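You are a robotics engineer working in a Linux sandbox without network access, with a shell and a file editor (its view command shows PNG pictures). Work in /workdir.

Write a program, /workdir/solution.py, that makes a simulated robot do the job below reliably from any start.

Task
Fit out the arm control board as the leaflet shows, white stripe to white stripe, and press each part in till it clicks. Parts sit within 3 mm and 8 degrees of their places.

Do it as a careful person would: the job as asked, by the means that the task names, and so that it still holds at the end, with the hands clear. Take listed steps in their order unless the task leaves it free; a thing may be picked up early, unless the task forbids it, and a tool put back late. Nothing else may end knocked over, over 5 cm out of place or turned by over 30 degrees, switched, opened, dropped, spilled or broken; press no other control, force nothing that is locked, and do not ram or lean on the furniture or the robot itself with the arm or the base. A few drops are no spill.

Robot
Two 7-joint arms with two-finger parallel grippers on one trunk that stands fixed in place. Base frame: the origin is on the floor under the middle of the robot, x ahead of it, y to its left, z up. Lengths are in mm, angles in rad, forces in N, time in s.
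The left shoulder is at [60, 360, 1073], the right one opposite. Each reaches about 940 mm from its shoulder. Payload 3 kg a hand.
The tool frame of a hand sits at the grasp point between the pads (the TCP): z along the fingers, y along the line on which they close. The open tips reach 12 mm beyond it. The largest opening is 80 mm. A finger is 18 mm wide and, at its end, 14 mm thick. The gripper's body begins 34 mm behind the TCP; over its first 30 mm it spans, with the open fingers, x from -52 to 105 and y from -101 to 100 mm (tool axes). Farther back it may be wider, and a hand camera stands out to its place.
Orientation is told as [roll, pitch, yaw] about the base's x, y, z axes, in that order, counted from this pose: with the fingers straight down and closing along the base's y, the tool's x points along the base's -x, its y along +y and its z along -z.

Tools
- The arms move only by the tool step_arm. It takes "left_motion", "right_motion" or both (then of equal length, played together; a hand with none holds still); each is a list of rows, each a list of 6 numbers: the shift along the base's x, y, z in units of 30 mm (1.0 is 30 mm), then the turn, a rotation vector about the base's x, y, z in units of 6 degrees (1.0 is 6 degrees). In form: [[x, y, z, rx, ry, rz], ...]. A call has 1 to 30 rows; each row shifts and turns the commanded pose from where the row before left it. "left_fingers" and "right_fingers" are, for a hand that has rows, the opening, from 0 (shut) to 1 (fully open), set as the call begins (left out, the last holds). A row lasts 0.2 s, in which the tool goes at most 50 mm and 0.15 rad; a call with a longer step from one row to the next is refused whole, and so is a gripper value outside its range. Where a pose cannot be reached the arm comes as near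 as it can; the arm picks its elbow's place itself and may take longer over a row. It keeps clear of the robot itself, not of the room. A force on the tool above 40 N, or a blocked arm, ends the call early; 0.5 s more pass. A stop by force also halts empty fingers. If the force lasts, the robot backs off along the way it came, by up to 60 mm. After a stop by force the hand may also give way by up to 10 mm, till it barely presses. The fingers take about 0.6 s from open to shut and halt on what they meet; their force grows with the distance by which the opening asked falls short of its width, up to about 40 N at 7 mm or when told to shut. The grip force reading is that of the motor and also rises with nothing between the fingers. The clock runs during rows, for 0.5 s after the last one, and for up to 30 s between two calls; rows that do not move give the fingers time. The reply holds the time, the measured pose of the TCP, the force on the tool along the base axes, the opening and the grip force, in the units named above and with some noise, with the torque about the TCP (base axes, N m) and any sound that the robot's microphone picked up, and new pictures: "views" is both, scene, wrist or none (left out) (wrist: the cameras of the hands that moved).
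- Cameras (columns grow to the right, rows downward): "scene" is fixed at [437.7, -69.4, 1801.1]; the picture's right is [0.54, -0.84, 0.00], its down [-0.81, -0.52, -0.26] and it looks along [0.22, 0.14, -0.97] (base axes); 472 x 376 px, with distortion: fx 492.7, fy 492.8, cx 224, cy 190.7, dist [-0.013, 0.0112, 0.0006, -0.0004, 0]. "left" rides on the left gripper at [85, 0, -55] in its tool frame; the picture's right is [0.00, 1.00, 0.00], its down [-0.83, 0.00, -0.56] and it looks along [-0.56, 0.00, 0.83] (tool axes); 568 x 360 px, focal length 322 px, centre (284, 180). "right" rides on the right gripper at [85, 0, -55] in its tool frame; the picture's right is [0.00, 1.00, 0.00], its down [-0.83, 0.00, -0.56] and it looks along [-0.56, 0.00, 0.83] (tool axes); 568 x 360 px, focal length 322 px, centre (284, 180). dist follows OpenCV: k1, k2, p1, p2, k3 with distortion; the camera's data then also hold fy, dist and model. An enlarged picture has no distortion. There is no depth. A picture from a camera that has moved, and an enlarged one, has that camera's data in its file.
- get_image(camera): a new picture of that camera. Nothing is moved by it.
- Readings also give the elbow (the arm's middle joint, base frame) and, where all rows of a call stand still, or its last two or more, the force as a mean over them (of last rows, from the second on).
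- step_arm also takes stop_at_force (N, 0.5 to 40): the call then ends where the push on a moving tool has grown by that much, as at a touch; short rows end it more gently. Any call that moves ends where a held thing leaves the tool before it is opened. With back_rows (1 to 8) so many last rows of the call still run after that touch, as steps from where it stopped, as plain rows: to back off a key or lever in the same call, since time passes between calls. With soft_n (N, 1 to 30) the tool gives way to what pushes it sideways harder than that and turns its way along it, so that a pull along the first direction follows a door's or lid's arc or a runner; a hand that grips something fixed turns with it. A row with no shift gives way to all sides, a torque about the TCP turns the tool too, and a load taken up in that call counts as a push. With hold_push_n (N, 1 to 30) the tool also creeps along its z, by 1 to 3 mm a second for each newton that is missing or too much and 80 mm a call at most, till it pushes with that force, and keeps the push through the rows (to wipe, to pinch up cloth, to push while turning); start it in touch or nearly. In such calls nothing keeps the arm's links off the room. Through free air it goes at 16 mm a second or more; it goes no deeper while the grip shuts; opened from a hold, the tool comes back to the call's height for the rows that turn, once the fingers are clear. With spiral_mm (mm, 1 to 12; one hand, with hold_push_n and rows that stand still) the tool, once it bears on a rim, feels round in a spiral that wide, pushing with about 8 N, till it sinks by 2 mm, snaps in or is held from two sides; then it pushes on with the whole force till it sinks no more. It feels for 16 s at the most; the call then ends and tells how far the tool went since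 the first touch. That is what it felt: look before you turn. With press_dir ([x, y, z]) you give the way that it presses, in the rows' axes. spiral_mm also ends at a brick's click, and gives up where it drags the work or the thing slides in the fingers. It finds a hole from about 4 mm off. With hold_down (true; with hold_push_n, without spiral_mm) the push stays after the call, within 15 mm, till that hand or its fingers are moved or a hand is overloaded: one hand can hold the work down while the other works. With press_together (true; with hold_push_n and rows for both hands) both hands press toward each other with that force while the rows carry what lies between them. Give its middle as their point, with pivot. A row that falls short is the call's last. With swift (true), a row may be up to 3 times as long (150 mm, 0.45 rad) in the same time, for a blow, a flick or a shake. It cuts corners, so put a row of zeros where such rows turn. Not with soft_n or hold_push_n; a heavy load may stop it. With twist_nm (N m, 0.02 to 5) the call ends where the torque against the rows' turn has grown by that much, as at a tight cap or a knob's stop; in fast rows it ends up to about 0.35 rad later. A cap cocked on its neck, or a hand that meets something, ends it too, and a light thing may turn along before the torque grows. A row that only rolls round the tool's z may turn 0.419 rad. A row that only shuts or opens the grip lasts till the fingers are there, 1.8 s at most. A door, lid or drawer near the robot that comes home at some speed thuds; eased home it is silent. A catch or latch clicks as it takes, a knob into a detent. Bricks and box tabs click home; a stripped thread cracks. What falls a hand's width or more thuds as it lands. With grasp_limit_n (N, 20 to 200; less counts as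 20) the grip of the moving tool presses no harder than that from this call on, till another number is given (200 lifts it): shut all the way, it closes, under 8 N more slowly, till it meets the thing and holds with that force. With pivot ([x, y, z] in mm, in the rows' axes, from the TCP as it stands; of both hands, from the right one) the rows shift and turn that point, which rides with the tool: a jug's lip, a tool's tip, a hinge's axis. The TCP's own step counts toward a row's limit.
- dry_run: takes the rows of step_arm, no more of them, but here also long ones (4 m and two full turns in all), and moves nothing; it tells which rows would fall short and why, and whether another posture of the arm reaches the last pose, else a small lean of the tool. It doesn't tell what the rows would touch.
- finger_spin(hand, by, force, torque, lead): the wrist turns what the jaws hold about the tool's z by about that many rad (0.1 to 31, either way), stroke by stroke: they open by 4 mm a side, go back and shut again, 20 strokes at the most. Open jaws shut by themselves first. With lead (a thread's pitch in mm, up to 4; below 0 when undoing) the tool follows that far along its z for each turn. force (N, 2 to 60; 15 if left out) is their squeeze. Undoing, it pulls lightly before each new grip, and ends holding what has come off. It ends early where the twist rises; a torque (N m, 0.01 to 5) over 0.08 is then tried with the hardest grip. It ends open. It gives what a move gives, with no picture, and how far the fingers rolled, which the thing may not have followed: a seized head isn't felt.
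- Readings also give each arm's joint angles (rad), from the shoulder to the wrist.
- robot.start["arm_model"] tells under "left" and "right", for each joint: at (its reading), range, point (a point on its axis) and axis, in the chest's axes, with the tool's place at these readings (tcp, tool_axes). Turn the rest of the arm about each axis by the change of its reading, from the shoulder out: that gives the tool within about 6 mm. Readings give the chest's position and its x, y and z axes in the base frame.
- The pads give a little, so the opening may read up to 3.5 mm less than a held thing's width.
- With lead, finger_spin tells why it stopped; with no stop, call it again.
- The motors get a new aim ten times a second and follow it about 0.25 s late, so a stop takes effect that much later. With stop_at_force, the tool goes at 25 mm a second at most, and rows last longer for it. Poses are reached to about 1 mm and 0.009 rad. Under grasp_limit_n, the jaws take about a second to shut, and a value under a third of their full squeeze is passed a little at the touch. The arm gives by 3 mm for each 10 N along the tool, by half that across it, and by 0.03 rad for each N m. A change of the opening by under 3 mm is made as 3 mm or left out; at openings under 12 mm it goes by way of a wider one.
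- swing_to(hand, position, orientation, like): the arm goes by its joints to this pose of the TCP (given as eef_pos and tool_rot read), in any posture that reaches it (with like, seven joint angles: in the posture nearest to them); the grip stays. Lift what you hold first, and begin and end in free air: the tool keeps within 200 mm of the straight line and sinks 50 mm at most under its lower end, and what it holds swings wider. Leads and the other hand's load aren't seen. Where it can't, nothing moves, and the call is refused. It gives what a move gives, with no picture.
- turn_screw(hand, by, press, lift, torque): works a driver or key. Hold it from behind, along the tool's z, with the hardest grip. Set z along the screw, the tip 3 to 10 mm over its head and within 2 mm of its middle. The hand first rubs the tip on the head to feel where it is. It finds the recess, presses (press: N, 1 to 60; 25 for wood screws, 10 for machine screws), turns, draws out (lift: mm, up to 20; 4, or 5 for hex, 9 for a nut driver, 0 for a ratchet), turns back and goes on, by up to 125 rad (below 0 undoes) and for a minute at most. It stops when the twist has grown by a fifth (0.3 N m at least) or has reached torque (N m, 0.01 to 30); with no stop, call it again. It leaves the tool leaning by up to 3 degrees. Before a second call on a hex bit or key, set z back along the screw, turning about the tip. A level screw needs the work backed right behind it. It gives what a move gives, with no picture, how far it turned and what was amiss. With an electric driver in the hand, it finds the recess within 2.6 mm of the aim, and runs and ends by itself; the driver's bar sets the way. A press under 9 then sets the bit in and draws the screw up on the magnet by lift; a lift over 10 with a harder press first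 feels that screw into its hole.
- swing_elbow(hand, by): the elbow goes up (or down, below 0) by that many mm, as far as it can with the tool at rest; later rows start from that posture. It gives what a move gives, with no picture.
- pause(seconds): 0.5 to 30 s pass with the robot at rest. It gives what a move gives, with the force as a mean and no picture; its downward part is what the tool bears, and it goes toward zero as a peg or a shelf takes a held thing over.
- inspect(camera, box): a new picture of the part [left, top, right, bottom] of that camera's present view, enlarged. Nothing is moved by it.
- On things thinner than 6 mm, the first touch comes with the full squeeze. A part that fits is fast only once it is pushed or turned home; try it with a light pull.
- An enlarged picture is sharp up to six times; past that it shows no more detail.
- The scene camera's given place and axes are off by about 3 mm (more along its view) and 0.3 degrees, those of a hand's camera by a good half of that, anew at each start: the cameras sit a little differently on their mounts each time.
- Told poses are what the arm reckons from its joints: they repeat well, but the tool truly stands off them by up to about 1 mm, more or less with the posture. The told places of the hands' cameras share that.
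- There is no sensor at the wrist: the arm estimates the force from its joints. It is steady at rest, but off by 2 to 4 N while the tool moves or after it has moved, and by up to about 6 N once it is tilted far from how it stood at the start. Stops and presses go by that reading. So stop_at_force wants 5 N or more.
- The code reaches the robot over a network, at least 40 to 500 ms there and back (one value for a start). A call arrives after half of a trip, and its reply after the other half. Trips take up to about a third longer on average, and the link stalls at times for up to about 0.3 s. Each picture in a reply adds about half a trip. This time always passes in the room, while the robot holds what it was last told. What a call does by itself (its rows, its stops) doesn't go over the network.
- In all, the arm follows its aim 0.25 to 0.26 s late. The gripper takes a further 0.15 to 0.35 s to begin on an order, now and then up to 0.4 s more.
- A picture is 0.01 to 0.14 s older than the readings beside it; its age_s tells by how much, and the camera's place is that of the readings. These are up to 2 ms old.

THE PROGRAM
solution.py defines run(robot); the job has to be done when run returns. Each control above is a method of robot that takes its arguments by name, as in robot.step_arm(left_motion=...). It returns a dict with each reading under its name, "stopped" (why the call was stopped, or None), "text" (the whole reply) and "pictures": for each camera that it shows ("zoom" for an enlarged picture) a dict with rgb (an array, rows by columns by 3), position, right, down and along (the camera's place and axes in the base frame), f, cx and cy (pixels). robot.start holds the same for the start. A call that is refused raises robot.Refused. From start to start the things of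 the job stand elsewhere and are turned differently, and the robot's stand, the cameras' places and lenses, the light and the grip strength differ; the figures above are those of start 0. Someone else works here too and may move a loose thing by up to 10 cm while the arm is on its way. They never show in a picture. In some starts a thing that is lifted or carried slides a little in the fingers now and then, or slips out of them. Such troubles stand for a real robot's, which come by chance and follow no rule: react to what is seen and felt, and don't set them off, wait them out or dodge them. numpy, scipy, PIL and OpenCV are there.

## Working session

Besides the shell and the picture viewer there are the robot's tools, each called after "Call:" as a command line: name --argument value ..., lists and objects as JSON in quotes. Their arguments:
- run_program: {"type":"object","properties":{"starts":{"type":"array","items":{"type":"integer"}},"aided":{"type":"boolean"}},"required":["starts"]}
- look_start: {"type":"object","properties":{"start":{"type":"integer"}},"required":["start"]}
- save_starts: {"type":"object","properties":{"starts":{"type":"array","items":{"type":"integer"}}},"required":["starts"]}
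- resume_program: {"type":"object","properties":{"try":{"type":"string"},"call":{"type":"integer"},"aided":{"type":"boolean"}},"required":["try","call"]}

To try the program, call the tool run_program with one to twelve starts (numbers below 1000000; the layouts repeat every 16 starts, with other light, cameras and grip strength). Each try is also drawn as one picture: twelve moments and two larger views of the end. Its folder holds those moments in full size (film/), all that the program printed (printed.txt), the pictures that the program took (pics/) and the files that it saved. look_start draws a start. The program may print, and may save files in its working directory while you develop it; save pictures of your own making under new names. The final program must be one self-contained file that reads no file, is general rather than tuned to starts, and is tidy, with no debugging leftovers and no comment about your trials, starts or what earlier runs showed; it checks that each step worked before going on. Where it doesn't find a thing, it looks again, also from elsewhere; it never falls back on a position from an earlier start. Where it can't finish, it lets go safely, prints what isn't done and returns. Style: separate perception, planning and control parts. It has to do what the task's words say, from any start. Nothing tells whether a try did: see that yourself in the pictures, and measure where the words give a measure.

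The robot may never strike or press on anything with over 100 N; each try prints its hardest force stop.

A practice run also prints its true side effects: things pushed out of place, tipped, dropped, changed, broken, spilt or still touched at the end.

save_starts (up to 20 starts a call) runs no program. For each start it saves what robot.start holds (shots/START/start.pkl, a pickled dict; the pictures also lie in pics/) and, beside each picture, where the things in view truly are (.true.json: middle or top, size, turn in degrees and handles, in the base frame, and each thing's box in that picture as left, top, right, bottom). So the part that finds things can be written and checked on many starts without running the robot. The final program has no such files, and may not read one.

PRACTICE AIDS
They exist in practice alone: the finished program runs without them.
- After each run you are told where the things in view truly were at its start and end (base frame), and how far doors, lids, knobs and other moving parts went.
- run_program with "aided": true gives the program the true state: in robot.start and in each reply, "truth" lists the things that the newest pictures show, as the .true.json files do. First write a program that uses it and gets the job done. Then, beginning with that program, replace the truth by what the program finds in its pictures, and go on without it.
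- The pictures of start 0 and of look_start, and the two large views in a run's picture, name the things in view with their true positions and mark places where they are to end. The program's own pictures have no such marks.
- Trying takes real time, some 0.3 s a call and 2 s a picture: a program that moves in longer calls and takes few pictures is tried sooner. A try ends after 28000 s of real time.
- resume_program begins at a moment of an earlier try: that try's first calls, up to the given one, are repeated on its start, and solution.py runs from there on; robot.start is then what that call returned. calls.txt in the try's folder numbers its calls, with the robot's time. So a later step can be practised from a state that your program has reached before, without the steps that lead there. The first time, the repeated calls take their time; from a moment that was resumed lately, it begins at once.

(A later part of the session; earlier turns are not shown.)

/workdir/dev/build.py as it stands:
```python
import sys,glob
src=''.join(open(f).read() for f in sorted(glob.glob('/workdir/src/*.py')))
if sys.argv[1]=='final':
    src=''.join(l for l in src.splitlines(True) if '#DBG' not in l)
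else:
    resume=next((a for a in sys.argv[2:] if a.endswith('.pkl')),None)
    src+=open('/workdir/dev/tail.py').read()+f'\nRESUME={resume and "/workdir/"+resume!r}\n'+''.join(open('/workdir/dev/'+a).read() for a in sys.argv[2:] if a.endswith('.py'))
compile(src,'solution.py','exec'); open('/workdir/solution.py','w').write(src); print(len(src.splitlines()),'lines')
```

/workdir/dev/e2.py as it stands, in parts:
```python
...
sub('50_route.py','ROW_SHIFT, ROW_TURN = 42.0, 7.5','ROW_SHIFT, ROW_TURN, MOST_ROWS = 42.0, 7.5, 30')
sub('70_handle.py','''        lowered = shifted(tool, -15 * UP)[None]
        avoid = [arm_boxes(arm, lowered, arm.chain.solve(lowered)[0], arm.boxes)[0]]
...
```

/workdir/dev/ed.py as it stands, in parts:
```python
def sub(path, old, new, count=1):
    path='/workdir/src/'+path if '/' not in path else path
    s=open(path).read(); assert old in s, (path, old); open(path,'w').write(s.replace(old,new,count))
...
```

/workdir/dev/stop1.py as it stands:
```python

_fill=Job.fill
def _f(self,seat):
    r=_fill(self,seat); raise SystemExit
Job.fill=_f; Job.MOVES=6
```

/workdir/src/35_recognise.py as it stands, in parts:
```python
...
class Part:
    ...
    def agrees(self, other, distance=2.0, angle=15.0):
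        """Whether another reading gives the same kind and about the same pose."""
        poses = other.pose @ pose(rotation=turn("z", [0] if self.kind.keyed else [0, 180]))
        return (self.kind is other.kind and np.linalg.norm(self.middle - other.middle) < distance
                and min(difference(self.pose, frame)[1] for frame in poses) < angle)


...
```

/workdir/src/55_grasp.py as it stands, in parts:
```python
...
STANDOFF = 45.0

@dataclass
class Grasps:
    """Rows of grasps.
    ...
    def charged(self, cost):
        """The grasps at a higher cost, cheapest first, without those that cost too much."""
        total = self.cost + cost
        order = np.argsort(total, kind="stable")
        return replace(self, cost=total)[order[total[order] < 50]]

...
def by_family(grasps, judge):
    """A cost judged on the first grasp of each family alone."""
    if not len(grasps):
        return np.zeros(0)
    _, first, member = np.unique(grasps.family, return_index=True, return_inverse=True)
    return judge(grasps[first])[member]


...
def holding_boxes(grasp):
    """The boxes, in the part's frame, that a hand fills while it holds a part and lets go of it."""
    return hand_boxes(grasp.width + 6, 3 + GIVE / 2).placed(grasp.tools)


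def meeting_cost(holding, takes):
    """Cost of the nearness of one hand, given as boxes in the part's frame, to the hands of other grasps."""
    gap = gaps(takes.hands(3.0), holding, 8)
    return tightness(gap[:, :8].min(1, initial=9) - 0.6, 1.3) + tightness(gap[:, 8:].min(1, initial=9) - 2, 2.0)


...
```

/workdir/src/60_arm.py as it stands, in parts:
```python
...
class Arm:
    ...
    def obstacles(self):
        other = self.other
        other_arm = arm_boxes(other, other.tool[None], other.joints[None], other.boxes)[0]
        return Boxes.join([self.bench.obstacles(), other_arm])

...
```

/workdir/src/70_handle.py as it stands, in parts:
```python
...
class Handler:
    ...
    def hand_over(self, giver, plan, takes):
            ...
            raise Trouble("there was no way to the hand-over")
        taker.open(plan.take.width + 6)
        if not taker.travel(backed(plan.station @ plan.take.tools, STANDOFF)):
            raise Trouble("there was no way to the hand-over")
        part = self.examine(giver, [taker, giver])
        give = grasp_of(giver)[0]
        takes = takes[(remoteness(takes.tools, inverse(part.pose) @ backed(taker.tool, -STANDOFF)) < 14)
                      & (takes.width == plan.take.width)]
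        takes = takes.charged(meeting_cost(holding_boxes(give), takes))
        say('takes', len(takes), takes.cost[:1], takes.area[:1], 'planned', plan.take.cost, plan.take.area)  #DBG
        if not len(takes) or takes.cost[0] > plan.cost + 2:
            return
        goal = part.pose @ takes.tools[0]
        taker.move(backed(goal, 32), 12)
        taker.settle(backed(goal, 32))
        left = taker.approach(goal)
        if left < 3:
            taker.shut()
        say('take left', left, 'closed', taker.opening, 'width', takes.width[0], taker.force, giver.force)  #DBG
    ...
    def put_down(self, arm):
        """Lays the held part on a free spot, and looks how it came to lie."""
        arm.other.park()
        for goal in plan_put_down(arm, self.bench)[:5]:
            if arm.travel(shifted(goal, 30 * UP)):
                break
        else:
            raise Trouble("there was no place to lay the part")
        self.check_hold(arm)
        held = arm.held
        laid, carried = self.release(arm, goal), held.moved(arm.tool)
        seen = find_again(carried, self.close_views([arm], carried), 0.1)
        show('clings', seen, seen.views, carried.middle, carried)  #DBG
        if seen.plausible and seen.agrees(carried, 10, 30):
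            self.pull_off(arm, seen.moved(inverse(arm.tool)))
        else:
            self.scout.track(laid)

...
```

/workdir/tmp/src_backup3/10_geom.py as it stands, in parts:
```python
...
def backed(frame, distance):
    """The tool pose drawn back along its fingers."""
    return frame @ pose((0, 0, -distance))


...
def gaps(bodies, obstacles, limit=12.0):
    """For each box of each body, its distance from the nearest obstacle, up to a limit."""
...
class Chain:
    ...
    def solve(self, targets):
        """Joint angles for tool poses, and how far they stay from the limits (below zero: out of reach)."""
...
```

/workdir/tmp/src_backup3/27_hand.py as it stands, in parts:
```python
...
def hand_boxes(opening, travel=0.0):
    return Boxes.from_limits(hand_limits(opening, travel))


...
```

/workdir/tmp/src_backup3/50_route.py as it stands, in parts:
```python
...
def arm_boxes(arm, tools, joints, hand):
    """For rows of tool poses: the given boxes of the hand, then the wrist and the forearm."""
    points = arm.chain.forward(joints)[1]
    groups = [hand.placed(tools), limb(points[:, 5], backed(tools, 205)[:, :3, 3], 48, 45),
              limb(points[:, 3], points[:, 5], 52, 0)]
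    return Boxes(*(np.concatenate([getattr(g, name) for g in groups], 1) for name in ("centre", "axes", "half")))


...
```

View /workdir/runs/027_start46/film.png

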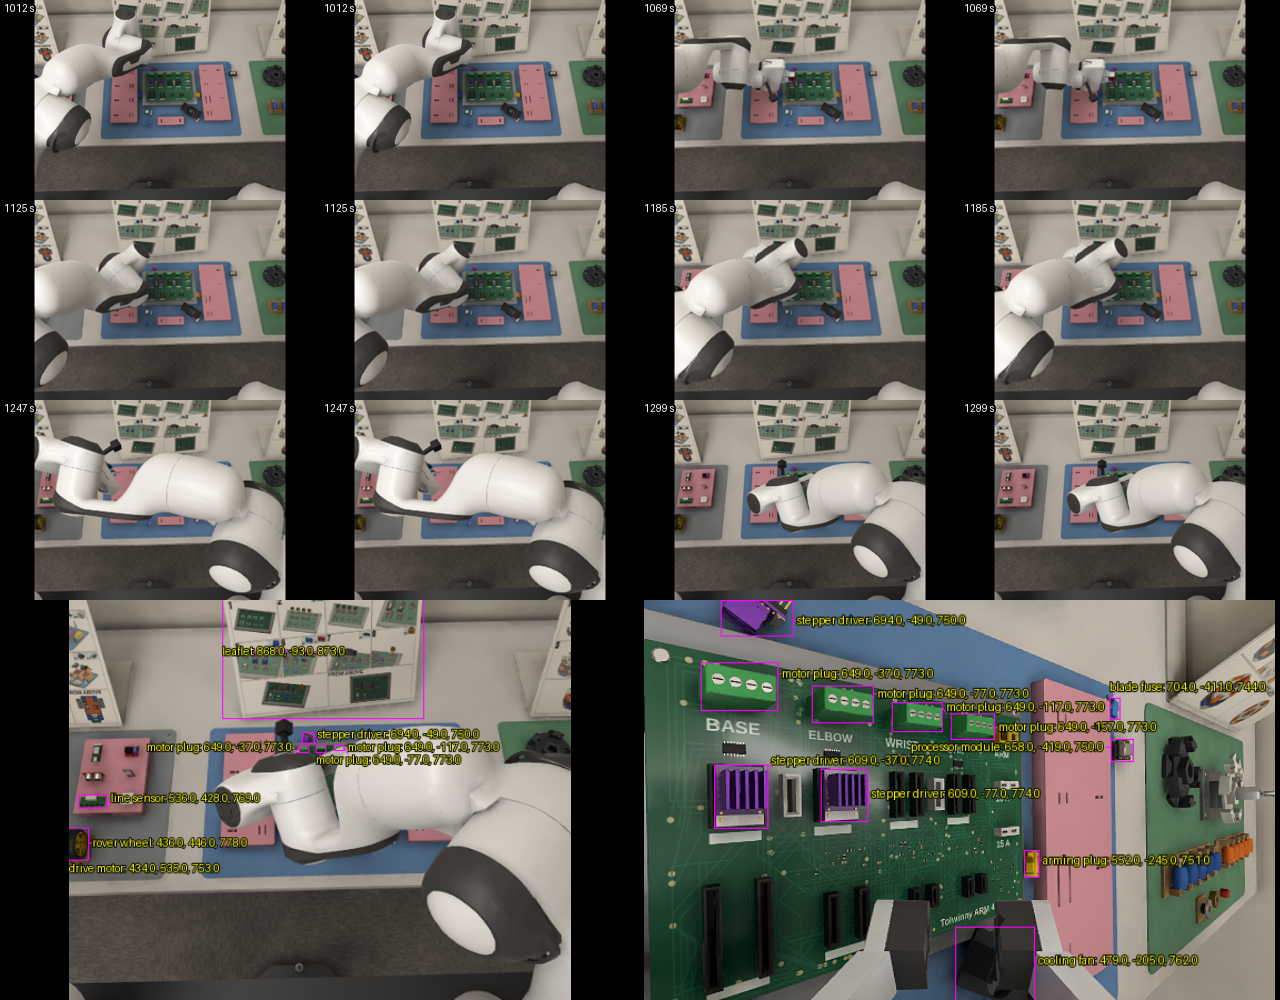

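```bash
cd /workdir/dev; python - <<'E'
from ed import *
sub('70_handle.py','''        takes = takes.charged(meeting_cost(holding_boxes(give), takes))
''','''        takes = takes.charged(meeting_cost(holding_boxes(give), takes))
        takes = takes.charged(by_family(takes, lambda some: hemming(taker, part.pose @ some.tools)))
''')
sub('70_handle.py','seen.agrees(carried, 10, 30)','seen.agrees(carried, 18, 30)')
sub('55_grasp.py','''@dataclass
class Pass:''','''def hemming(arm, tools):
    """For poses in free air: no cost if the arm gets there and back off clear of all things, else an endless one."""
    ends = np.concatenate([tools, backed(tools, STANDOFF)])
    joints, room = arm.chain.solve(ends)
    boxes = arm_boxes(arm, ends, joints, hand_boxes(arm.opening))
    clear = np.minimum(gaps(boxes, arm.bench.obstacles(), 20).min(1), gaps(boxes[:, -2:], arm.obstacles(), 20).min(1))
    return np.where(((room > 0.04) & (clear > 11)).reshape(2, -1).all(0), 0, np.inf)


@dataclass
class Pass:''')
E
cd ..; python dev/build.py dev stop1.py runs/024_start46/ck/532.pkl
```

```text
2556 lines
```

Call:
resume_program --try "024_start46" --call 532 --aided true

```text
start 46: the program ran to its end; ended at 1212 s after 95 calls; force stops 0; side effects: none; picture: runs/028_start46/film.png
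truly, at the start (base frame, mm): stepper driver middle [694.0, -49.0, 750.0], turned 151.0 degrees; motor plug middle [699.0, -175.0, 747.0], turned 37.0 degrees; stepper driver middle [356.0, 105.0, 748.0], turned 146.0 degrees; motor plug middle [443.0, 178.0, 747.0], turned 73.0 degrees; stepper driver middle [717.0, 50.0, 750.0], turned -104.0 degrees; motor plug middle [627.0, 169.0, 747.0], turned 82.0 degrees; stepper driver middle [481.0, -63.0, 750.0], turned 91.0 degrees; motor plug middle [381.0, -175.0, 747.0], turned 140.0 degrees; arming plug middle [552.0, -245.0, 751.0], turned -14.0 degrees; blade fuse middle [443.0, -227.0, 744.0], turned 141.0 degrees; blade fuse middle [704.0, -411.0, 744.0], turned 164.0 degrees; plug-in relay middle [557.0, 15.0, 755.0], turned 177.0 degrees; plug-in relay middle [425.0, -18.0, 750.0], turned 165.0 degrees; processor module middle [658.0, -419.0, 750.0], turned 3.0 degrees; network module middle [477.0, -19.0, 750.0], turned -13.0 degrees; cooling fan middle [479.0, -205.0, 762.0], turned -123.0 degrees
truly, at the end (base frame, mm): stepper driver middle [694.0, -49.0, 750.0], turned 151.0 degrees; motor plug middle [649.0, -117.0, 773.0], turned -90.0 degrees; stepper driver middle [609.0, -37.0, 774.0], turned -90.0 degrees; motor plug middle [649.0, -37.0, 773.0], turned -90.0 degrees; stepper driver middle [609.0, -117.0, 774.0], turned -91.0 degrees; motor plug middle [649.0, -157.0, 773.0], turned -90.0 degrees; stepper driver middle [609.0, -77.0, 774.0], turned -90.0 degrees; motor plug middle [649.0, -77.0, 773.0], turned -90.0 degrees; arming plug middle [552.0, -245.0, 751.0], turned -14.0 degrees; blade fuse middle [443.0, -227.0, 744.0], turned 141.0 degrees; plug-in relay middle [557.0, 15.0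, 755.0], turned 177.0 degrees; plug-in relay middle [425.0, -18.0, 750.0], turned 165.0 degrees; network module middle [477.0, -19.0, 750.0], turned -13.0 degrees; cooling fan middle [479.0, -205.0, 762.0], turned -123.0 degrees; leaflet middle [868.0, -93.0, 873.0], turned -85.0 degrees; drive motor middle [434.0, 535.0, 753.0], turned 8.0 degrees
```

```bash
cd /workdir; head -40 runs/028_start46/log.txt | cut -c1-220
```

```text
[0 0s] restored /workdir/runs/024_start46/ck/532.pkl
[0 0s] PUT DOWN left
[6 9s] clings 1 red steppe [480.5  96.9 809.9] sc 2099 sup 0.75 like 0.79 riv 0.77 moved [-0.   4.8  0.2] 2deg | true stepper  [-0.5  0.9 -0.1] tilt 94/94
[14 22s] examine 2 red steppe [566.9 -37.5 878.1] sc 2518 sup 0.72 like 0.80 riv 0.00 moved [ 0.4 -1.3  0.6] 0deg | true stepper  [ 0.9 -0.5  0.1] tilt 19/20
[14 22s] takes 142 [0.3] [66.1] planned 0.33 66.15
[17 27s] take left 0.47 closed 13.30 width 14.00 [ 1.5  1.2 -0.2] [-4.7 -1.7 -1.1]
[19 30s]   >> stopped in row 5 (left hand): the force on the tool changed by as much as was asked | 
[19 30s] short left 36.32 1.01 [ 0.   0.6  0.4  2.   1.7  1.1 -1.1] [567.9 -24.6 904.9]
[20 31s] PUT DOWN right
[29 49s] clings 1 red steppe [489.6  72.3 805.8] sc -477 sup 0.36 like 0.25 riv -550.58 moved [-3.3 -8.1 -2.7] 178deg | true stepper  [  9.6 -14.7  41.8] tilt 101/97
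[35 58s] inspect 2 red steppe [480.   87.4 764.7] sc 3229 sup 0.62 like 0.70 riv 0.82  | true stepper  [0.  0.4 0.7] tilt 97/97
[35 62s] PICK left red stepper driver [480.   87.4 764.7] cost 3.10  area 17.62 lean 6.91
[38 70s] swing right [ 0.   0.2 -0.7  2.1  0.1  1.  -0.7] [ 520.3 -701.  1010.4]
[39 71s] swung [-0.7  0.1  0.1  2.1 -0.   0.9 -0.6] [ 520.4 -700.3 1010.1]
[43 75s] confirm 1 red steppe [480.   88.1 763.8] sc 1513 sup 0.58 like 0.57 riv 0.00 moved [ 0.   0.8 -0.9] 0deg | true stepper  [ 0.   1.1 -0.2] tilt 97/97
[47 78s] approach left 0.64 [-1.  -0.2 -0.4] [inf inf 1.  1.5 2. ]
[48 79s] closed 22.40 width 23.00 [-0.6 -0.5 -0.3]
[50 82s] examine 1 red steppe [481.1  88.5 811. ] sc 1413 sup 0.57 like 0.66 riv 0.00 moved [0.8 0.2 0.6] 1deg | true stepper  [0.1 0.5 0. ] tilt 97/97
[50 83s] PASS left 1.26 [485.1 -34.6 872.7]
[57 93s] examine 2 red steppe [487.3 -39.7 876.3] sc 2581 sup 0.62 like 0.73 riv 0.00 moved [ 0.4 -0.9  1. ] 0deg | true stepper  [ 1.3 -0.7  0.3] tilt 68/67
[57 93s] takes 366 [0.9] [69.6] planned 1.04 64.08
[64 101s] take left 0.35 closed 12.20 width 13.00 [-0.3  3.2 -0.9] [-3.4 -0.7  1.1]
[66 105s] INSERT right red stepper driver at (14, -2) on the board
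[74 117s] examine 2 red steppe [ 607.7 -117.1  811.5] sc 2478 sup 0.63 like 0.70 riv 0.00 moved [-1.1  0.3  0.8] 0deg | true stepper  [-0.3 -1.1  1.5] tilt 1/0
[74 117s] hover off [-1.3  0.1 27.9] 0.67
[82 130s] examine 2 red steppe [ 609.2 -118.1  783.5] sc 2317 sup 0.62 like 0.69 riv 0.47 moved [ 0.3 -0.4 -0.4] 1deg | true stepper  [ 0.2 -0.1  1.5] tilt 1/0
[82 130s] hover off [ 0.3 -0.9 -0. ] 0.71
[89 144s]    push [0.3 0.5 1.3] [-1.  -2.2  3.9] 12.2
[90 146s]    push [0.2 0.4 1.2] [-2.9 -2.  13.2] 12.2
[91 149s]   >> None | heard: snap
[91 149s]    push [ 0.2 -0.2  0.1] [-5.3 -2.  19.9] 12.2
[92 151s]    eased [ 0.3 -0.2  0.1] [ 1.4  1.1 -0.4]
[95 155s] seated 1 red steppe [ 609.1 -117.4  774.5] sc 1628 sup 0.73 like 0.78 riv 0.00 moved [ 0. -0.  0.] 1deg | true stepper  [ 0.1 -0.4  0.5] tilt 0/0
[95 155s] END calltime 129.65 cpu 21.54 MB 225
```

```bash
cd /workdir; python dev/build.py dev; du -sh runs; df -h /workdir | tail -1
```

```text
2551 lines
3.2G	runs
/dev/vda        252G  5.1G   77G   7% /
```

Call:
run_program --starts '[50,52,55,56,57,58,59,60,62]' --aided true

```text
start 50: the program ran to its end; ended at 1894 s after 1032 calls; force stops 0; side effects: none; picture: runs/029_start50/film.png
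truly, at the start (base frame, mm): stepper driver middle [400.0, 222.0, 750.0], turned -10.0 degrees; motor plug middle [617.0, 373.0, 745.0], turned -175.0 degrees; stepper driver middle [504.0, 318.0, 750.0], turned -82.0 degrees; motor plug middle [393.0, 303.0, 747.0], turned -174.0 degrees; stepper driver middle [662.0, 171.0, 752.0], turned 94.0 degrees; motor plug middle [382.0, 77.0, 747.0], turned -128.0 degrees; stepper driver middle [568.0, 329.0, 750.0], turned -19.0 degrees; motor plug middle [642.0, 308.0, 747.0], turned 4.0 degrees; arming plug middle [587.0, -95.0, 751.0], turned 47.0 degrees; blade fuse middle [476.0, 105.0, 744.0], turned -73.0 degrees; blade fuse middle [396.0, -199.0, 744.0], turned 32.0 degrees; plug-in relay middle [570.0, -244.0, 750.0], turned 32.0 degrees; plug-in relay middle [509.0, 4.0, 758.0], turned 99.0 degrees; processor module middle [720.0, -16.0, 750.0], turned -154.0 degrees; network module middle [466.0, -63.0, 750.0], turned 43.0 degrees; cooling fan middle [375.0, -102.0, 762.0], turned -120.0 degrees
truly, at the end (base frame, mm): stepper driver middle [609.0, 73.0, 774.0], turned -90.0 degrees; motor plug middle [649.0, 73.0, 773.0], turned -90.0 degrees; stepper driver middle [609.0, -7.0, 774.0], turned -90.0 degrees; motor plug middle [649.0, -7.0, 773.0], turned -90.0 degrees; stepper driver middle [609.0, 33.0, 774.0], turned -90.0 degrees; motor plug middle [649.0, 114.0, 773.0], turned -90.0 degrees; stepper driver middle [609.0, 113.0, 774.0], turned -90.0 degrees; motor plug middle [649.0, 33.0, 773.0], turned -90.0 degrees; arming plug middle [649.0, -49.0, 778.0], turned -90.0 degrees; blade fuse middle [615.0, -48.0, 772.0], turned 90.0 degrees; blade fuse middle [583.0, -49.0, 772.0], turned 90.0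 degrees; plug-in relay middle [551.0, 23.0, 774.0], turned 90.0 degrees; plug-in relay middle [551.0, -17.0, 773.0], turned 90.0 degrees; processor module middle [555.0, 113.0, 770.0], turned -90.0 degrees; network module middle [551.0, 68.0, 771.0], turned -90.0 degrees; cooling fan middle [609.0, 53.0, 783.0], turned -90.0 degrees

start 52: the program ran to its end; ended at 1868 s after 1144 calls; force stops 0; side effects: none; picture: runs/029_start52/film.png
truly, at the start (base frame, mm): stepper driver middle [748.0, 14.0, 750.0], turned 36.0 degrees; motor plug middle [771.0, 120.0, 747.0], turned -106.0 degrees; stepper driver middle [558.0, -56.0, 756.0], turned 23.0 degrees; motor plug middle [726.0, 112.0, 752.0], turned -23.0 degrees; stepper driver middle [542.0, -101.0, 750.0], turned 153.0 degrees; motor plug middle [735.0, 264.0, 747.0], turned 142.0 degrees; stepper driver middle [428.0, -59.0, 750.0], turned -147.0 degrees; motor plug middle [535.0, 28.0, 747.0], turned -95.0 degrees; arming plug middle [753.0, -124.0, 747.0], turned -20.0 degrees; blade fuse middle [510.0, -130.0, 744.0], turned -78.0 degrees; blade fuse middle [437.0, -255.0, 744.0], turned 79.0 degrees; plug-in relay middle [472.0, -128.0, 750.0], turned 161.0 degrees; plug-in relay middle [728.0, -70.0, 758.0], turned -80.0 degrees; processor module middle [630.0, -322.0, 749.0], turned -31.0 degrees; network module middle [589.0, 120.0, 752.0], turned 75.0 degrees; cooling fan middle [446.0, 88.0, 762.0], turned 167.0 degrees
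truly, at the end (base frame, mm): stepper driver middle [659.0, -57.0, 774.0], turned -90.0 degrees; motor plug middle [699.0, 23.0, 773.0], turned -90.0 degrees; stepper driver middle [659.0, 23.0, 774.0], turned -90.0 degrees; motor plug middle [699.0, -57.0, 773.0], turned -90.0 degrees; stepper driver middle [659.0, -17.0, 774.0], turned -90.0 degrees; motor plug middle [699.0, -17.0, 773.0], turned -90.0 degrees; stepper driver middle [659.0, 63.0, 774.0], turned -90.0 degrees; motor plug middle [699.0, 64.0, 773.0], turned -90.0 degrees; arming plug middle [699.0, -99.0, 778.0], turned -90.0 degrees; blade fuse middle [665.0, -99.0, 772.0], turned 90.0 degrees; blade fuse middle [633.0, -99.0, 772.0], turned 90.0 degrees; plug-in relay middle [601.0, -27.0, 773.0], turned 90.0 degrees; plug-in relay middle [601.0, -67.0, 774.0], turned 90.0 degrees; processor module middle [605.0, 63.0, 771.0], turned -89.0 degrees; network module middle [601.0, 18.0, 770.0], turned -90.0 degrees; cooling fan middle [659.0, 3.0, 783.0], turned -90.0 degrees
10 A fuse at (20, -84) on the board: the arm was stopped on its way
10 A fuse at (20, -84) on the board: the 10 A fuse slipped from the fingers

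start 55: the program ran to its end; ended at 1813 s after 1086 calls; force stops 0; side effects: none; picture: runs/029_start55/film.png
truly, at the start (base frame, mm): stepper driver middle [655.0, 215.0, 754.0], turned 88.0 degrees; motor plug middle [768.0, 345.0, 747.0], turned -64.0 degrees; stepper driver middle [452.0, 262.0, 750.0], turned -61.0 degrees; motor plug middle [524.0, 129.0, 747.0], turned 7.0 degrees; stepper driver middle [452.0, 185.0, 750.0], turned 76.0 degrees; motor plug middle [700.0, 217.0, 750.0], turned 180.0 degrees; stepper driver middle [597.0, 393.0, 748.0], turned 71.0 degrees; motor plug middle [561.0, 74.0, 755.0], turned -13.0 degrees; arming plug middle [588.0, -45.0, 751.0], turned -19.0 degrees; blade fuse middle [473.0, -197.0, 744.0], turned -157.0 degrees; blade fuse middle [764.0, 90.0, 744.0], turned -118.0 degrees; plug-in relay middle [542.0, 175.0, 751.0], turned 148.0 degrees; plug-in relay middle [687.0, -218.0, 749.0], turned 104.0 degrees; processor module middle [483.0, -21.0, 750.0], turned -93.0 degrees; network module middle [456.0, 32.0, 752.0], turned -169.0 degrees; cooling fan middle [432.0, -72.0, 762.0], turned 1.0 degrees
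truly, at the end (base frame, mm): stepper driver middle [659.0, 43.0, 774.0], turned -90.0 degrees; motor plug middle [699.0, 123.0, 773.0], turned -90.0 degrees; stepper driver middle [659.0, 163.0, 774.0], turned -90.0 degrees; motor plug middle [699.0, 83.0, 773.0], turned -90.0 degrees; stepper driver middle [659.0, 83.0, 774.0], turned -90.0 degrees; motor plug middle [699.0, 164.0, 773.0], turned -90.0 degrees; stepper driver middle [659.0, 123.0, 774.0], turned -90.0 degrees; motor plug middle [699.0, 44.0, 773.0], turned -90.0 degrees; arming plug middle [699.0, 2.0, 778.0], turned -90.0 degrees; blade fuse middle [665.0, 1.0, 772.0], turned 90.0 degrees; blade fuse middle [633.0, 2.0, 772.0], turned 90.0 degrees; plug-in relay middle [601.0, 73.0, 773.0], turned 90.0 degrees; plug-in relay middle [601.0, 33.0, 774.0], turned -90.0 degrees; processor module middle [605.0, 163.0, 770.0], turned -90.0 degrees; network module middle [601.0, 118.0, 771.0], turned -90.0 degrees; cooling fan middle [659.0, 103.0, 783.0], turned -90.0 degrees

start 56: the program ran to its end; ended at 2143 s after 1267 calls; force stops 1, the hardest at 43 N; side effects: none; picture: runs/029_start56/film.png
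truly, at the start (base frame, mm): stepper driver middle [655.0, 100.0, 750.0], turned 69.0 degrees; motor plug middle [424.0, 117.0, 747.0], turned 179.0 degrees; stepper driver middle [373.0, 120.0, 750.0], turned -11.0 degrees; motor plug middle [576.0, 260.0, 747.0], turned -137.0 degrees; stepper driver middle [466.0, -135.0, 758.0], turned -116.0 degrees; motor plug middle [478.0, 280.0, 747.0], turned -23.0 degrees; stepper driver middle [385.0, -116.0, 750.0], turned 17.0 degrees; motor plug middle [347.0, 13.0, 747.0], turned 38.0 degrees; arming plug middle [387.0, -295.0, 747.0], turned 8.0 degrees; blade fuse middle [676.0, -24.0, 744.0], turned 123.0 degrees; blade fuse middle [465.0, 72.0, 752.0], turned 10.0 degrees; plug-in relay middle [644.0, 14.0, 750.0], turned 177.0 degrees; plug-in relay middle [379.0, 74.0, 750.0], turned 28.0 degrees; processor module middle [682.0, -292.0, 750.0], turned -65.0 degrees; network module middle [660.0, -48.0, 750.0], turned 9.0 degrees; cooling fan middle [455.0, -60.0, 766.0], turned 101.0 degrees
truly, at the end (base frame, mm): stepper driver middle [559.0, -57.0, 774.0], turned -90.0 degrees; motor plug middle [599.0, 24.0, 773.0], turned -90.0 degrees; stepper driver middle [559.0, 23.0, 774.0], turned -90.0 degrees; motor plug middle [599.0, -57.0, 773.0], turned -90.0 degrees; stepper driver middle [559.0, -17.0, 774.0], turned -90.0 degrees; motor plug middle [599.0, 64.0, 773.0], turned -90.0 degrees; stepper driver middle [559.0, 63.0, 774.0], turned -90.0 degrees; motor plug middle [599.0, -17.0, 773.0], turned -90.0 degrees; arming plug middle [599.0, -99.0, 778.0], turned -90.0 degrees; blade fuse middle [565.0, -98.0, 772.0], turned 90.0 degrees; blade fuse middle [533.0, -98.0, 772.0], turned 90.0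 degrees; plug-in relay middle [501.0, -67.0, 773.0], turned 90.0 degrees; plug-in relay middle [501.0, -27.0, 774.0], turned 90.0 degrees; processor module middle [505.0, 63.0, 771.0], turned -90.0 degrees; network module middle [501.0, 18.0, 770.0], turned -90.0 degrees; cooling fan middle [559.0, 3.0, 783.0], turned 90.0 degrees
relay at (-44, -52) on the board: the fingers did not close on the part
relay at (-44, -52) on the board: the fingers did not close on the part
15 A fuse at (-12, -84) on the board: the 15 A fuse slipped from the fingers
15 A fuse at (-12, -84) on the board: the 15 A fuse slipped from the fingers

start 57: the program ran to its end; ended at 2214 s after 1135 calls; force stops 0; side effects: none; picture: runs/029_start57/film.png
truly, at the start (base frame, mm): stepper driver middle [674.0, -19.0, 758.0], turned 10.0 degrees; motor plug middle [701.0, 40.0, 747.0], turned 163.0 degrees; stepper driver middle [643.0, 54.0, 758.0], turned 22.0 degrees; motor plug middle [737.0, 102.0, 746.0], turned 61.0 degrees; stepper driver middle [409.0, 47.0, 750.0], turned 121.0 degrees; motor plug middle [380.0, 148.0, 747.0], turned -28.0 degrees; stepper driver middle [381.0, 206.0, 750.0], turned -60.0 degrees; motor plug middle [404.0, -3.0, 747.0], turned -100.0 degrees; arming plug middle [388.0, -240.0, 747.0], turned 138.0 degrees; blade fuse middle [406.0, -294.0, 744.0], turned -27.0 degrees; blade fuse middle [623.0, -193.0, 749.0], turned 101.0 degrees; plug-in relay middle [568.0, -344.0, 750.0], turned 36.0 degrees; plug-in relay middle [430.0, -176.0, 750.0], turned -15.0 degrees; processor module middle [366.0, -131.0, 750.0], turned -52.0 degrees; network module middle [478.0, -362.0, 750.0], turned 10.0 degrees; cooling fan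 middle [488.0, -72.0, 760.0], turned -103.0 degrees
truly, at the end (base frame, mm): stepper driver middle [609.0, -27.0, 774.0], turned -90.0 degrees; motor plug middle [649.0, -107.0, 773.0], turned -90.0 degrees; stepper driver middle [609.0, -107.0, 774.0], turned -90.0 degrees; motor plug middle [649.0, -27.0, 773.0], turned -90.0 degrees; stepper driver middle [609.0, -67.0, 774.0], turned -90.0 degrees; motor plug middle [649.0, 13.0, 773.0], turned -90.0 degrees; stepper driver middle [609.0, 13.0, 774.0], turned -90.0 degrees; motor plug middle [649.0, -67.0, 773.0], turned -90.0 degrees; arming plug middle [649.0, -149.0, 778.0], turned -90.0 degrees; blade fuse middle [615.0, -149.0, 772.0], turned 90.0 degrees; blade fuse middle [583.0, -149.0, 772.0], turned 90.0 degrees; plug-in relay middle [551.0, -117.0, 774.0], turned -90.0 degrees; plug-in relay middle [551.0, -77.0, 773.0], turned 90.0 degrees; processor module middle [555.0, 13.0, 771.0], turned -90.0 degrees; network module middle [551.0, -32.0, 770.0], turned -91.0 degrees; cooling fan middle [609.0, -47.0, 783.0], turned 90.0 degrees

start 58: the program ran to its end; ended at 1789 s after 1098 calls; force stops 1, the hardest at 40 N; side effects: none; picture: runs/029_start58/film.png
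truly, at the start (base frame, mm): stepper driver middle [623.0, 365.0, 750.0], turned -154.0 degrees; motor plug middle [360.0, 236.0, 747.0], turned 130.0 degrees; stepper driver middle [445.0, 132.0, 753.0], turned -168.0 degrees; motor plug middle [451.0, 385.0, 747.0], turned 154.0 degrees; stepper driver middle [658.0, 160.0, 750.0], turned 33.0 degrees; motor plug middle [356.0, 351.0, 747.0], turned 65.0 degrees; stepper driver middle [314.0, 278.0, 750.0], turned -141.0 degrees; motor plug middle [568.0, 382.0, 747.0], turned 50.0 degrees; arming plug middle [521.0, -41.0, 754.0], turned 140.0 degrees; blade fuse middle [417.0, -22.0, 744.0], turned 176.0 degrees; blade fuse middle [662.0, 36.0, 744.0], turned 159.0 degrees; plug-in relay middle [425.0, 24.0, 750.0], turned -51.0 degrees; plug-in relay middle [650.0, 90.0, 750.0], turned 81.0 degrees; processor module middle [324.0, -102.0, 750.0], turned -49.0 degrees; network module middle [322.0, 61.0, 750.0], turned 14.0 degrees; cooling fan middle [377.0, 148.0, 763.0], turned 12.0 degrees
truly, at the end (base frame, mm): stepper driver middle [559.0, 43.0, 774.0], turned -90.0 degrees; motor plug middle [599.0, 83.0, 773.0], turned -90.0 degrees; stepper driver middle [559.0, 163.0, 774.0], turned -90.0 degrees; motor plug middle [599.0, 123.0, 773.0], turned -90.0 degrees; stepper driver middle [559.0, 83.0, 774.0], turned -90.0 degrees; motor plug middle [599.0, 43.0, 773.0], turned -90.0 degrees; stepper driver middle [559.0, 123.0, 774.0], turned -90.0 degrees; motor plug middle [599.0, 163.0, 773.0], turned -90.0 degrees; arming plug middle [599.0, 2.0, 778.0], turned -90.0 degrees; blade fuse middle [565.0, 1.0, 772.0], turned 90.0 degrees; blade fuse middle [533.0, 1.0, 772.0], turned 90.0 degrees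; plug-in relay middle [501.0, 33.0, 774.0], turned 90.0 degrees; plug-in relay middle [501.0, 73.0, 773.0], turned -91.0 degrees; processor module middle [505.0, 163.0, 770.0], turned -90.0 degrees; network module middle [501.0, 118.0, 770.0], turned -90.0 degrees; cooling fan middle [559.0, 103.0, 783.0], turned 90.0 degrees

start 59: the program ran to its end; ended at 1935 s after 1171 calls; force stops 0; side effects: none; picture: runs/029_start59/film.png
truly, at the start (base frame, mm): stepper driver middle [806.0, 231.0, 750.0], turned -28.0 degrees; motor plug middle [805.0, -112.0, 747.0], turned -165.0 degrees; stepper driver middle [677.0, 225.0, 750.0], turned 86.0 degrees; motor plug middle [487.0, 162.0, 747.0], turned 175.0 degrees; stepper driver middle [594.0, -78.0, 752.0], turned 174.0 degrees; motor plug middle [631.0, 231.0, 747.0], turned 115.0 degrees; stepper driver middle [568.0, -157.0, 750.0], turned -118.0 degrees; motor plug middle [485.0, 65.0, 747.0], turned 85.0 degrees; arming plug middle [794.0, -183.0, 750.0], turned 123.0 degrees; blade fuse middle [470.0, -7.0, 744.0], turned 3.0 degrees; blade fuse middle [796.0, -343.0, 744.0], turned 48.0 degrees; plug-in relay middle [815.0, 5.0, 750.0], turned -47.0 degrees; plug-in relay middle [630.0, -374.0, 749.0], turned -88.0 degrees; processor module middle [563.0, -345.0, 754.0], turned 42.0 degrees; network module middle [684.0, -372.0, 749.0], turned 59.0 degrees; cooling fan middle [550.0, 35.0, 763.0], turned -93.0 degrees
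truly, at the end (base frame, mm): stepper driver middle [709.0, 13.0, 774.0], turned -90.0 degrees; motor plug middle [749.0, -106.0, 773.0], turned -90.0 degrees; stepper driver middle [709.0, -107.0, 774.0], turned -90.0 degrees; motor plug middle [749.0, -27.0, 773.0], turned -90.0 degrees; stepper driver middle [709.0, -67.0, 774.0], turned -90.0 degrees; motor plug middle [749.0, 14.0, 773.0], turned -90.0 degrees; stepper driver middle [709.0, -27.0, 774.0], turned -90.0 degrees; motor plug middle [749.0, -67.0, 773.0], turned -90.0 degrees; arming plug middle [749.0, -149.0, 778.0], turned -90.0 degrees; blade fuse middle [715.0, -149.0, 772.0], turned 90.0 degrees; blade fuse middle [683.0, -148.0, 772.0], turned -90.0 degrees; plug-in relay middle [651.0, -117.0, 774.0], turned -90.0 degrees; plug-in relay middle [651.0, -77.0, 773.0], turned 89.0 degrees; processor module middle [655.0, 13.0, 771.0], turned -90.0 degrees; network module middle [651.0, -32.0, 771.0], turned -90.0 degrees; cooling fan middle [709.0, -47.0, 783.0], turned -90.0 degrees
relay at (-44, -12) on the board: the arm was stopped on its way
relay at (-44, -12) on the board: the relay slipped from the fingers
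15 A fuse at (-12, -84) on the board: the arm was stopped on its way
15 A fuse at (-12, -84) on the board: the 15 A fuse slipped from the fingers

start 60: the program ran to its end; ended at 2008 s after 1191 calls; force stops 0; side effects: none; picture: runs/029_start60/film.png
truly, at the start (base frame, mm): stepper driver middle [510.0, 65.0, 758.0], turned 29.0 degrees; motor plug middle [645.0, 309.0, 747.0], turned -141.0 degrees; stepper driver middle [412.0, 146.0, 750.0], turned 180.0 degrees; motor plug middle [722.0, 189.0, 747.0], turned 164.0 degrees; stepper driver middle [455.0, 125.0, 750.0], turned 115.0 degrees; motor plug middle [401.0, 214.0, 747.0], turned 12.0 degrees; stepper driver middle [459.0, -74.0, 750.0], turned -57.0 degrees; motor plug middle [709.0, 316.0, 747.0], turned 166.0 degrees; arming plug middle [649.0, -241.0, 747.0], turned -74.0 degrees; blade fuse middle [531.0, -254.0, 744.0], turned 96.0 degrees; blade fuse middle [385.0, -68.0, 744.0], turned -103.0 degrees; plug-in relay middle [717.0, -188.0, 754.0], turned 128.0 degrees; plug-in relay middle [700.0, -251.0, 750.0], turned -88.0 degrees; processor module middle [494.0, -10.0, 753.0], turned -131.0 degrees; network module middle [402.0, 33.0, 753.0], turned 145.0 degrees; cooling fan middle [647.0, -94.0, 763.0], turned 11.0 degrees
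truly, at the end (base frame, mm): stepper driver middle [609.0, -7.0, 774.0], turned -90.0 degrees; motor plug middle [649.0, 34.0, 773.0], turned -90.0 degrees; stepper driver middle [609.0, 73.0, 774.0], turned -90.0 degrees; motor plug middle [649.0, -6.0, 773.0], turned -90.0 degrees; stepper driver middle [609.0, 33.0, 774.0], turned -90.0 degrees; motor plug middle [649.0, 113.0, 773.0], turned -90.0 degrees; stepper driver middle [609.0, 113.0, 774.0], turned -90.0 degrees; motor plug middle [649.0, 74.0, 773.0], turned -90.0 degrees; arming plug middle [649.0, -48.0, 778.0], turned -90.0 degrees; blade fuse middle [615.0, -49.0, 772.0], turned 90.0 degrees; blade fuse middle [583.0, -49.0, 772.0], turned 90.0 degrees; plug-in relay middle [551.0, 23.0, 774.0], turned 90.0 degrees; plug-in relay middle [551.0, -17.0, 773.0], turned 90.0 degrees; processor module middle [555.0, 113.0, 771.0], turned -90.0 degrees; network module middle [551.0, 68.0, 770.0], turned -90.0 degrees; cooling fan middle [609.0, 53.0, 783.0], turned -90.0 degrees
red stepper driver at (14, -2) on the board: the arm was stopped on its way
red stepper driver at (14, -2) on the board: the red stepper driver slipped from the fingers
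relay at (-44, -52) on the board: the fingers did not close on the part
arming plug at (54, -84) on the board: the arming plug slipped from the fingers

start 62: the program ran to its end; ended at 2056 s after 1150 calls; force stops 0; side effects: none; picture: runs/029_start62/film.png
truly, at the start (base frame, mm): stepper driver middle [694.0, -49.0, 750.0], turned 151.0 degrees; motor plug middle [699.0, -175.0, 747.0], turned 37.0 degrees; stepper driver middle [356.0, 105.0, 748.0], turned 146.0 degrees; motor plug middle [443.0, 178.0, 747.0], turned 73.0 degrees; stepper driver middle [717.0, 50.0, 750.0], turned -104.0 degrees; motor plug middle [627.0, 169.0, 747.0], turned 82.0 degrees; stepper driver middle [481.0, -63.0, 750.0], turned 91.0 degrees; motor plug middle [381.0, -175.0, 747.0], turned 140.0 degrees; arming plug middle [552.0, -245.0, 751.0], turned -14.0 degrees; blade fuse middle [443.0, -227.0, 744.0], turned 141.0 degrees; blade fuse middle [704.0, -411.0, 744.0], turned 164.0 degrees; plug-in relay middle [557.0, 15.0, 755.0], turned 177.0 degrees; plug-in relay middle [425.0, -18.0, 750.0], turned 165.0 degrees; processor module middle [658.0, -419.0, 750.0], turned 3.0 degrees; network module middle [477.0, -19.0, 750.0], turned -13.0 degrees; cooling fan middle [479.0, -205.0, 762.0], turned -123.0 degrees
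truly, at the end (base frame, mm): stepper driver middle [609.0, -157.0, 774.0], turned -90.0 degrees; motor plug middle [649.0, -117.0, 773.0], turned -90.0 degrees; stepper driver middle [609.0, -37.0, 774.0], turned -90.0 degrees; motor plug middle [649.0, -36.0, 773.0], turned -90.0 degrees; stepper driver middle [609.0, -117.0, 774.0], turned -90.0 degrees; motor plug middle [649.0, -157.0, 773.0], turned -90.0 degrees; stepper driver middle [609.0, -77.0, 774.0], turned -90.0 degrees; motor plug middle [649.0, -77.0, 773.0], turned -90.0 degrees; arming plug middle [649.0, -199.0, 778.0], turned -90.0 degrees; blade fuse middle [615.0, -199.0, 772.0], turned 90.0 degrees; blade fuse middle [583.0, -199.0, 772.0], turned 90.0 degrees; plug-in relay middle [551.0, -167.0, 774.0], turned 90.0 degrees; plug-in relay middle [551.0, -127.0, 773.0], turned 90.0 degrees; processor module middle [555.0, -37.0, 770.0], turned -90.0 degrees; network module middle [551.0, -82.0, 770.0], turned -90.0 degrees; cooling fan middle [609.0, -97.0, 783.0], turned 90.0 degrees
relay at (-44, -12) on the board: the relay slipped from the fingers
10 A fuse at (20, -84) on the board: the fingers did not close on the part
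```

```bash
cd /workdir; python dev/brief.py 029 | grep -E "==|!!|\[|<" | grep -v END | cut -c1-420
```

```text
== 029_start50
 600:pickR(proces,3.6) pass1.5 <616 exam sup0.65 like0.76 d1.4 180deg> insL 11 10 seated
 642:pickL(networ,3.2) insL <661 exam sup0.64 like0.69 d3.0 1deg> insL 13 13 seated
 857:pickR(15 A f,3.4) <869 exam sup0.66 like0.71 d2.7 5deg> pass1.0 insL 8 9 seated
== 029_start52
 340:pickL(motor ,1.4,aside) <353 exam sup0.74 like0.76 d3.6 180deg> down [357 stopped in row 16 (left hand): the force on the tool changed by as much as was asked | ] 366:pickL(motor ,2.2) pass1.3 <386 exam sup0.70 like0.59 d2.6 1deg> insR 9 14 16 seated
 423:pickL(purple,3.2) pass1.3 insR <457 exam sup0.63 like0.77 d2.9 3deg> insR 3 10 17 seated
 480:pickL(purple,3.3) <495 exam sup0.46 like0.57 d3.2 11deg> pass1.4 <502 exam sup0.65 like0.75 d2.5 11deg> insR 4 13 20 seated
 541:pickR(red st,4.0) <553 exam sup0.62 like0.81 d2.3 12deg> pass4.3 <560 exam sup0.70 like0.84 d2.1 12deg> insL 4 11 20 26 seated
 843:pickL(10 A f,2.8) pass1.1 insR [871 stopped in row 11 (right hand): the held thing left the tool | ] !! 10 A fuse at (20, -84) on the board: the arm was stopped on its way
 !! 10 A fuse at (20, -84) on the board: the 10 A fuse slipped from the fingers
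== 029_start55
 225:pickL(motor ,4.8) pass3.2 <245 exam sup0.71 like0.79 d3.1 5deg> insR 10 14 16 seated
 283:pickL(motor ,1.8,aside) down [301 stopped in row 16 (left hand): the force on the tool changed by as much as was asked | ] 310:pickL(motor ,2.2) pass1.1 insR 7 14 14 seated
 448:pickL(purple,3.2) pass1.4 insR 3 12 18 23 seated 1 purple ste [659.5 162.8 775.9] sc 1296 sup 0.66 like 0.89 riv 0.00 moved [-0.  -0.   1.4] 5deg | true stepper  [ 0.5 -0.2
 710:pickL(networ,3.5) insL 11 9 seated 1 network mo [601.6 117.9 771.8] sc 1000 sup 0.68 like 0.79 riv 0.00 moved [ 0.2 -0.   0.3] 4deg | true network  [ 0.6 -0.1
 748:pickL(relay,2.0) pass1.0 insR <782 exam sup0.68 like0.70 d2.6 0deg> insR 10 16 20 seated
 910:pickL(15 A f,1.0,aside) down 932:pickL(15 A f,2.8) <945 exam sup0.43 like0.22 d1.3 5deg> pass1.3 <952 exam sup0.54 like0.57 d2.7 4deg> insR 12 10 seated
== 029_start56
 306:pickL(motor ,5.5) [317 stopped in row 15 (left hand): the force on the tool changed by as much as was asked | ] pass0.9 insR 10 10 seated
 692:pickL(networ,4.6) pass3.0 insR [750 None | left hand out of reach, approached as far as the arm can: row 13 (row 13: the arm would meet the other arm; sh] 10 11 seated
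 758:pickL(fan,0.2,aside) down 782:pickL(relay,2.0) pass0.9 insR <816 exam sup0.70 like0.79 d4.2 1deg> insR 12 12 seated
 845:pickL(relay,6.8) !! relay at (-44, -52) on the board: the fingers did not close on the part
 863:pickL(relay,6.3) !! relay at (-44, -52) on the board: the fingers did not close on the part
 962:pickL(10 A f,1.8,aside) down 987:pickL(10 A f,2.8) pass1.1 <1004 exam sup0.70 like0.87 d2.5 2deg> insR 15 11 seated
 1034:pickL(15 A f,3.1,aside) [1045 stopped in row 5 (left hand): the held thing left the tool | ] !! 15 A fuse at (-12, -84) on the board: the 15 A fuse slipped from the fingers
 1059:pickL(15 A f,2.1,aside) [1069 stopped in row 3 (left hand): the force on the tool passed its limit at 43 N (the readings are from after the stop) |] !! 15 A fuse at (-12, -84) on the board: the 15 A fuse slipped from the fingers
 1083:pickL(15 A f,1.8,aside) [1095 stopped in row 4 (left hand): the force on the tool changed by as much as was asked | ] down 1109:pickL(15 A f,2.8) pass1.3 insR 11 13 seated
== 029_start57
 464:pickR(purple,4.0) <475 exam sup0.72 like0.71 d0.6 13deg> pass4.6 down 505:pickL(purple,1.1) insL 5 13 20 seated
 596:pickL(purple,4.5,aside) <608 exam sup0.66 like0.73 d2.4 27deg> down 620:pickL(purple,3.1) pass1.3 insR 3 14 22 seated
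 945:pickR(15 A f,2.1,aside) 955:pickR(15 A f,2.3,aside) <964 exam sup0.60 like0.85 d2.9 11deg> down 976:pickL(15 A f,2.8) pass1.3 insR 10 12 seated
== 029_start58
 439:pickL(purple,4.3) pass1.3 insR [488 None | left hand out of reach, approached as far as the arm can: row 11 (row 11: the arm would meet the other arm; sh] 5 14 21 seated
 640:pickL(proces,1.5) insL 16 26 37 [671 stopped in row 2 (left hand): the force on the tool passed its limit at 40 N (the readings are from after the stop) |] seated
 719:pickL(relay,2.1) pass1.3 insR [777 None | left hand out of reach, approached as far as the arm can: row 11 (row 11: the arm would meet the other arm; sh] 12 10 seated
 898:pickL(15 A f,1.8,aside) <907 exam sup0.37 like0.64 d3.4 139deg> down 920:pickL(15 A f,3.1) pass1.3 insR 10 9 seated
 1012:pickL(arming,2.3,aside) <1028 exam sup0.61 like0.72 d1.4 13deg> down 1040:pickL(arming,2.6) pass1.0 insR 11 9 seated
== 029_start59
 476:pickL(purple,3.2) pass1.3 <499 exam sup0.66 like0.75 d2.9 2deg> insR 3 12 18 seated
 715:pickR(relay,2.7) pass0.9 [727 stopped in row 10 (right hand): the held thing left the tool | ] !! relay at (-44, -12) on the board: the arm was stopped on its way
 !! relay at (-44, -12) on the board: the relay slipped from the fingers
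 860:pickL(10 A f,2.9) <872 exam sup0.72 like0.86 d1.3 11deg> pass1.2 insR 10 14 16 seated
 922:pickR(15 A f,1.3,aside) down 944:pickL(15 A f,3.1) pass1.3 insR [979 stopped in row 5 (right hand): the held thing left the tool | heard: thud] !! 15 A fuse at (-12, -84) on the board: the arm was stopped on its way
 !! 15 A fuse at (-12, -84) on the board: the 15 A fuse slipped from the fingers
 1088:pickR(arming,0.7,aside) down 1112:pickL(arming,2.2) pass1.1 <1135 exam sup0.66 like0.72 d2.6 1deg> insR 10 15 16 seated
== 029_start60
 502:pickL(red st,3.4) pass1.3 [521 stopped in row 7 (left hand): the held thing left the tool | ] !! red stepper driver at (14, -2) on the board: the arm was stopped on its way
 !! red stepper driver at (14, -2) on the board: the red stepper driver slipped from the fingers
 536:pickL(red st,3.0,aside) <549 exam sup0.74 like0.74 d1.4 9deg> down 561:pickL(red st,3.3) pass1.4 insR 4 12 17 seated
 674:pickL(proces,3.6) insL <696 exam sup0.73 like0.88 d2.6 2deg> insL 15 15 seated
 817:pickR(relay,2.9) [828 stopped in row 7 (right hand): the force on the tool changed by as much as was asked | ] !! relay at (-44, -52) on the board: the fingers did not close on the part
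 886:pickR(10 A f,3.1) pass1.1 insL <935 exam sup0.64 like0.66 d0.3 8deg> insL insL 11 15 20 seated
 1086:pickR(arming,1.7,aside) down 1111:pickL(arming,2.1) [1123 stopped in row 7 (left hand): the held thing left the tool | ] !! arming plug at (54, -84) on the board: the arming plug slipped from the fingers
== 029_start62
 249:pickL(motor ,2.5) <256 conf sup0.00 like0.00 d0.0 0deg> 268:pickR(motor ,2.5) pass1.1 insL 6 12 13 seated
 576:pickL(red st,12.1,aside) <585 exam sup0.61 like0.71 d1.2 11deg> down 597:pickL(red st,3.0) pass1.3 insR 5 14 22 seated
 772:pickL(relay,2.2) [784 stopped in row 9 (left hand): the held thing left the tool | ] !! relay at (-44, -12) on the board: the relay slipped from the fingers
 897:pickR(fan,0.1,aside) down 918:pickR(10 A f,2.6,aside) <922 conf sup0.49 like0.65 d2.0 8deg> [926 stopped in row 11 (right hand): the force on the tool changed by as much as was asked | ] !! 10 A fuse at (20, -84) on the board: the fingers did not close on the part
 1091:pickR(arming,3.4) pass1.9 <1109 exam sup0.59 like0.62 d4.2 2deg> insL 10 15 15 seated
```

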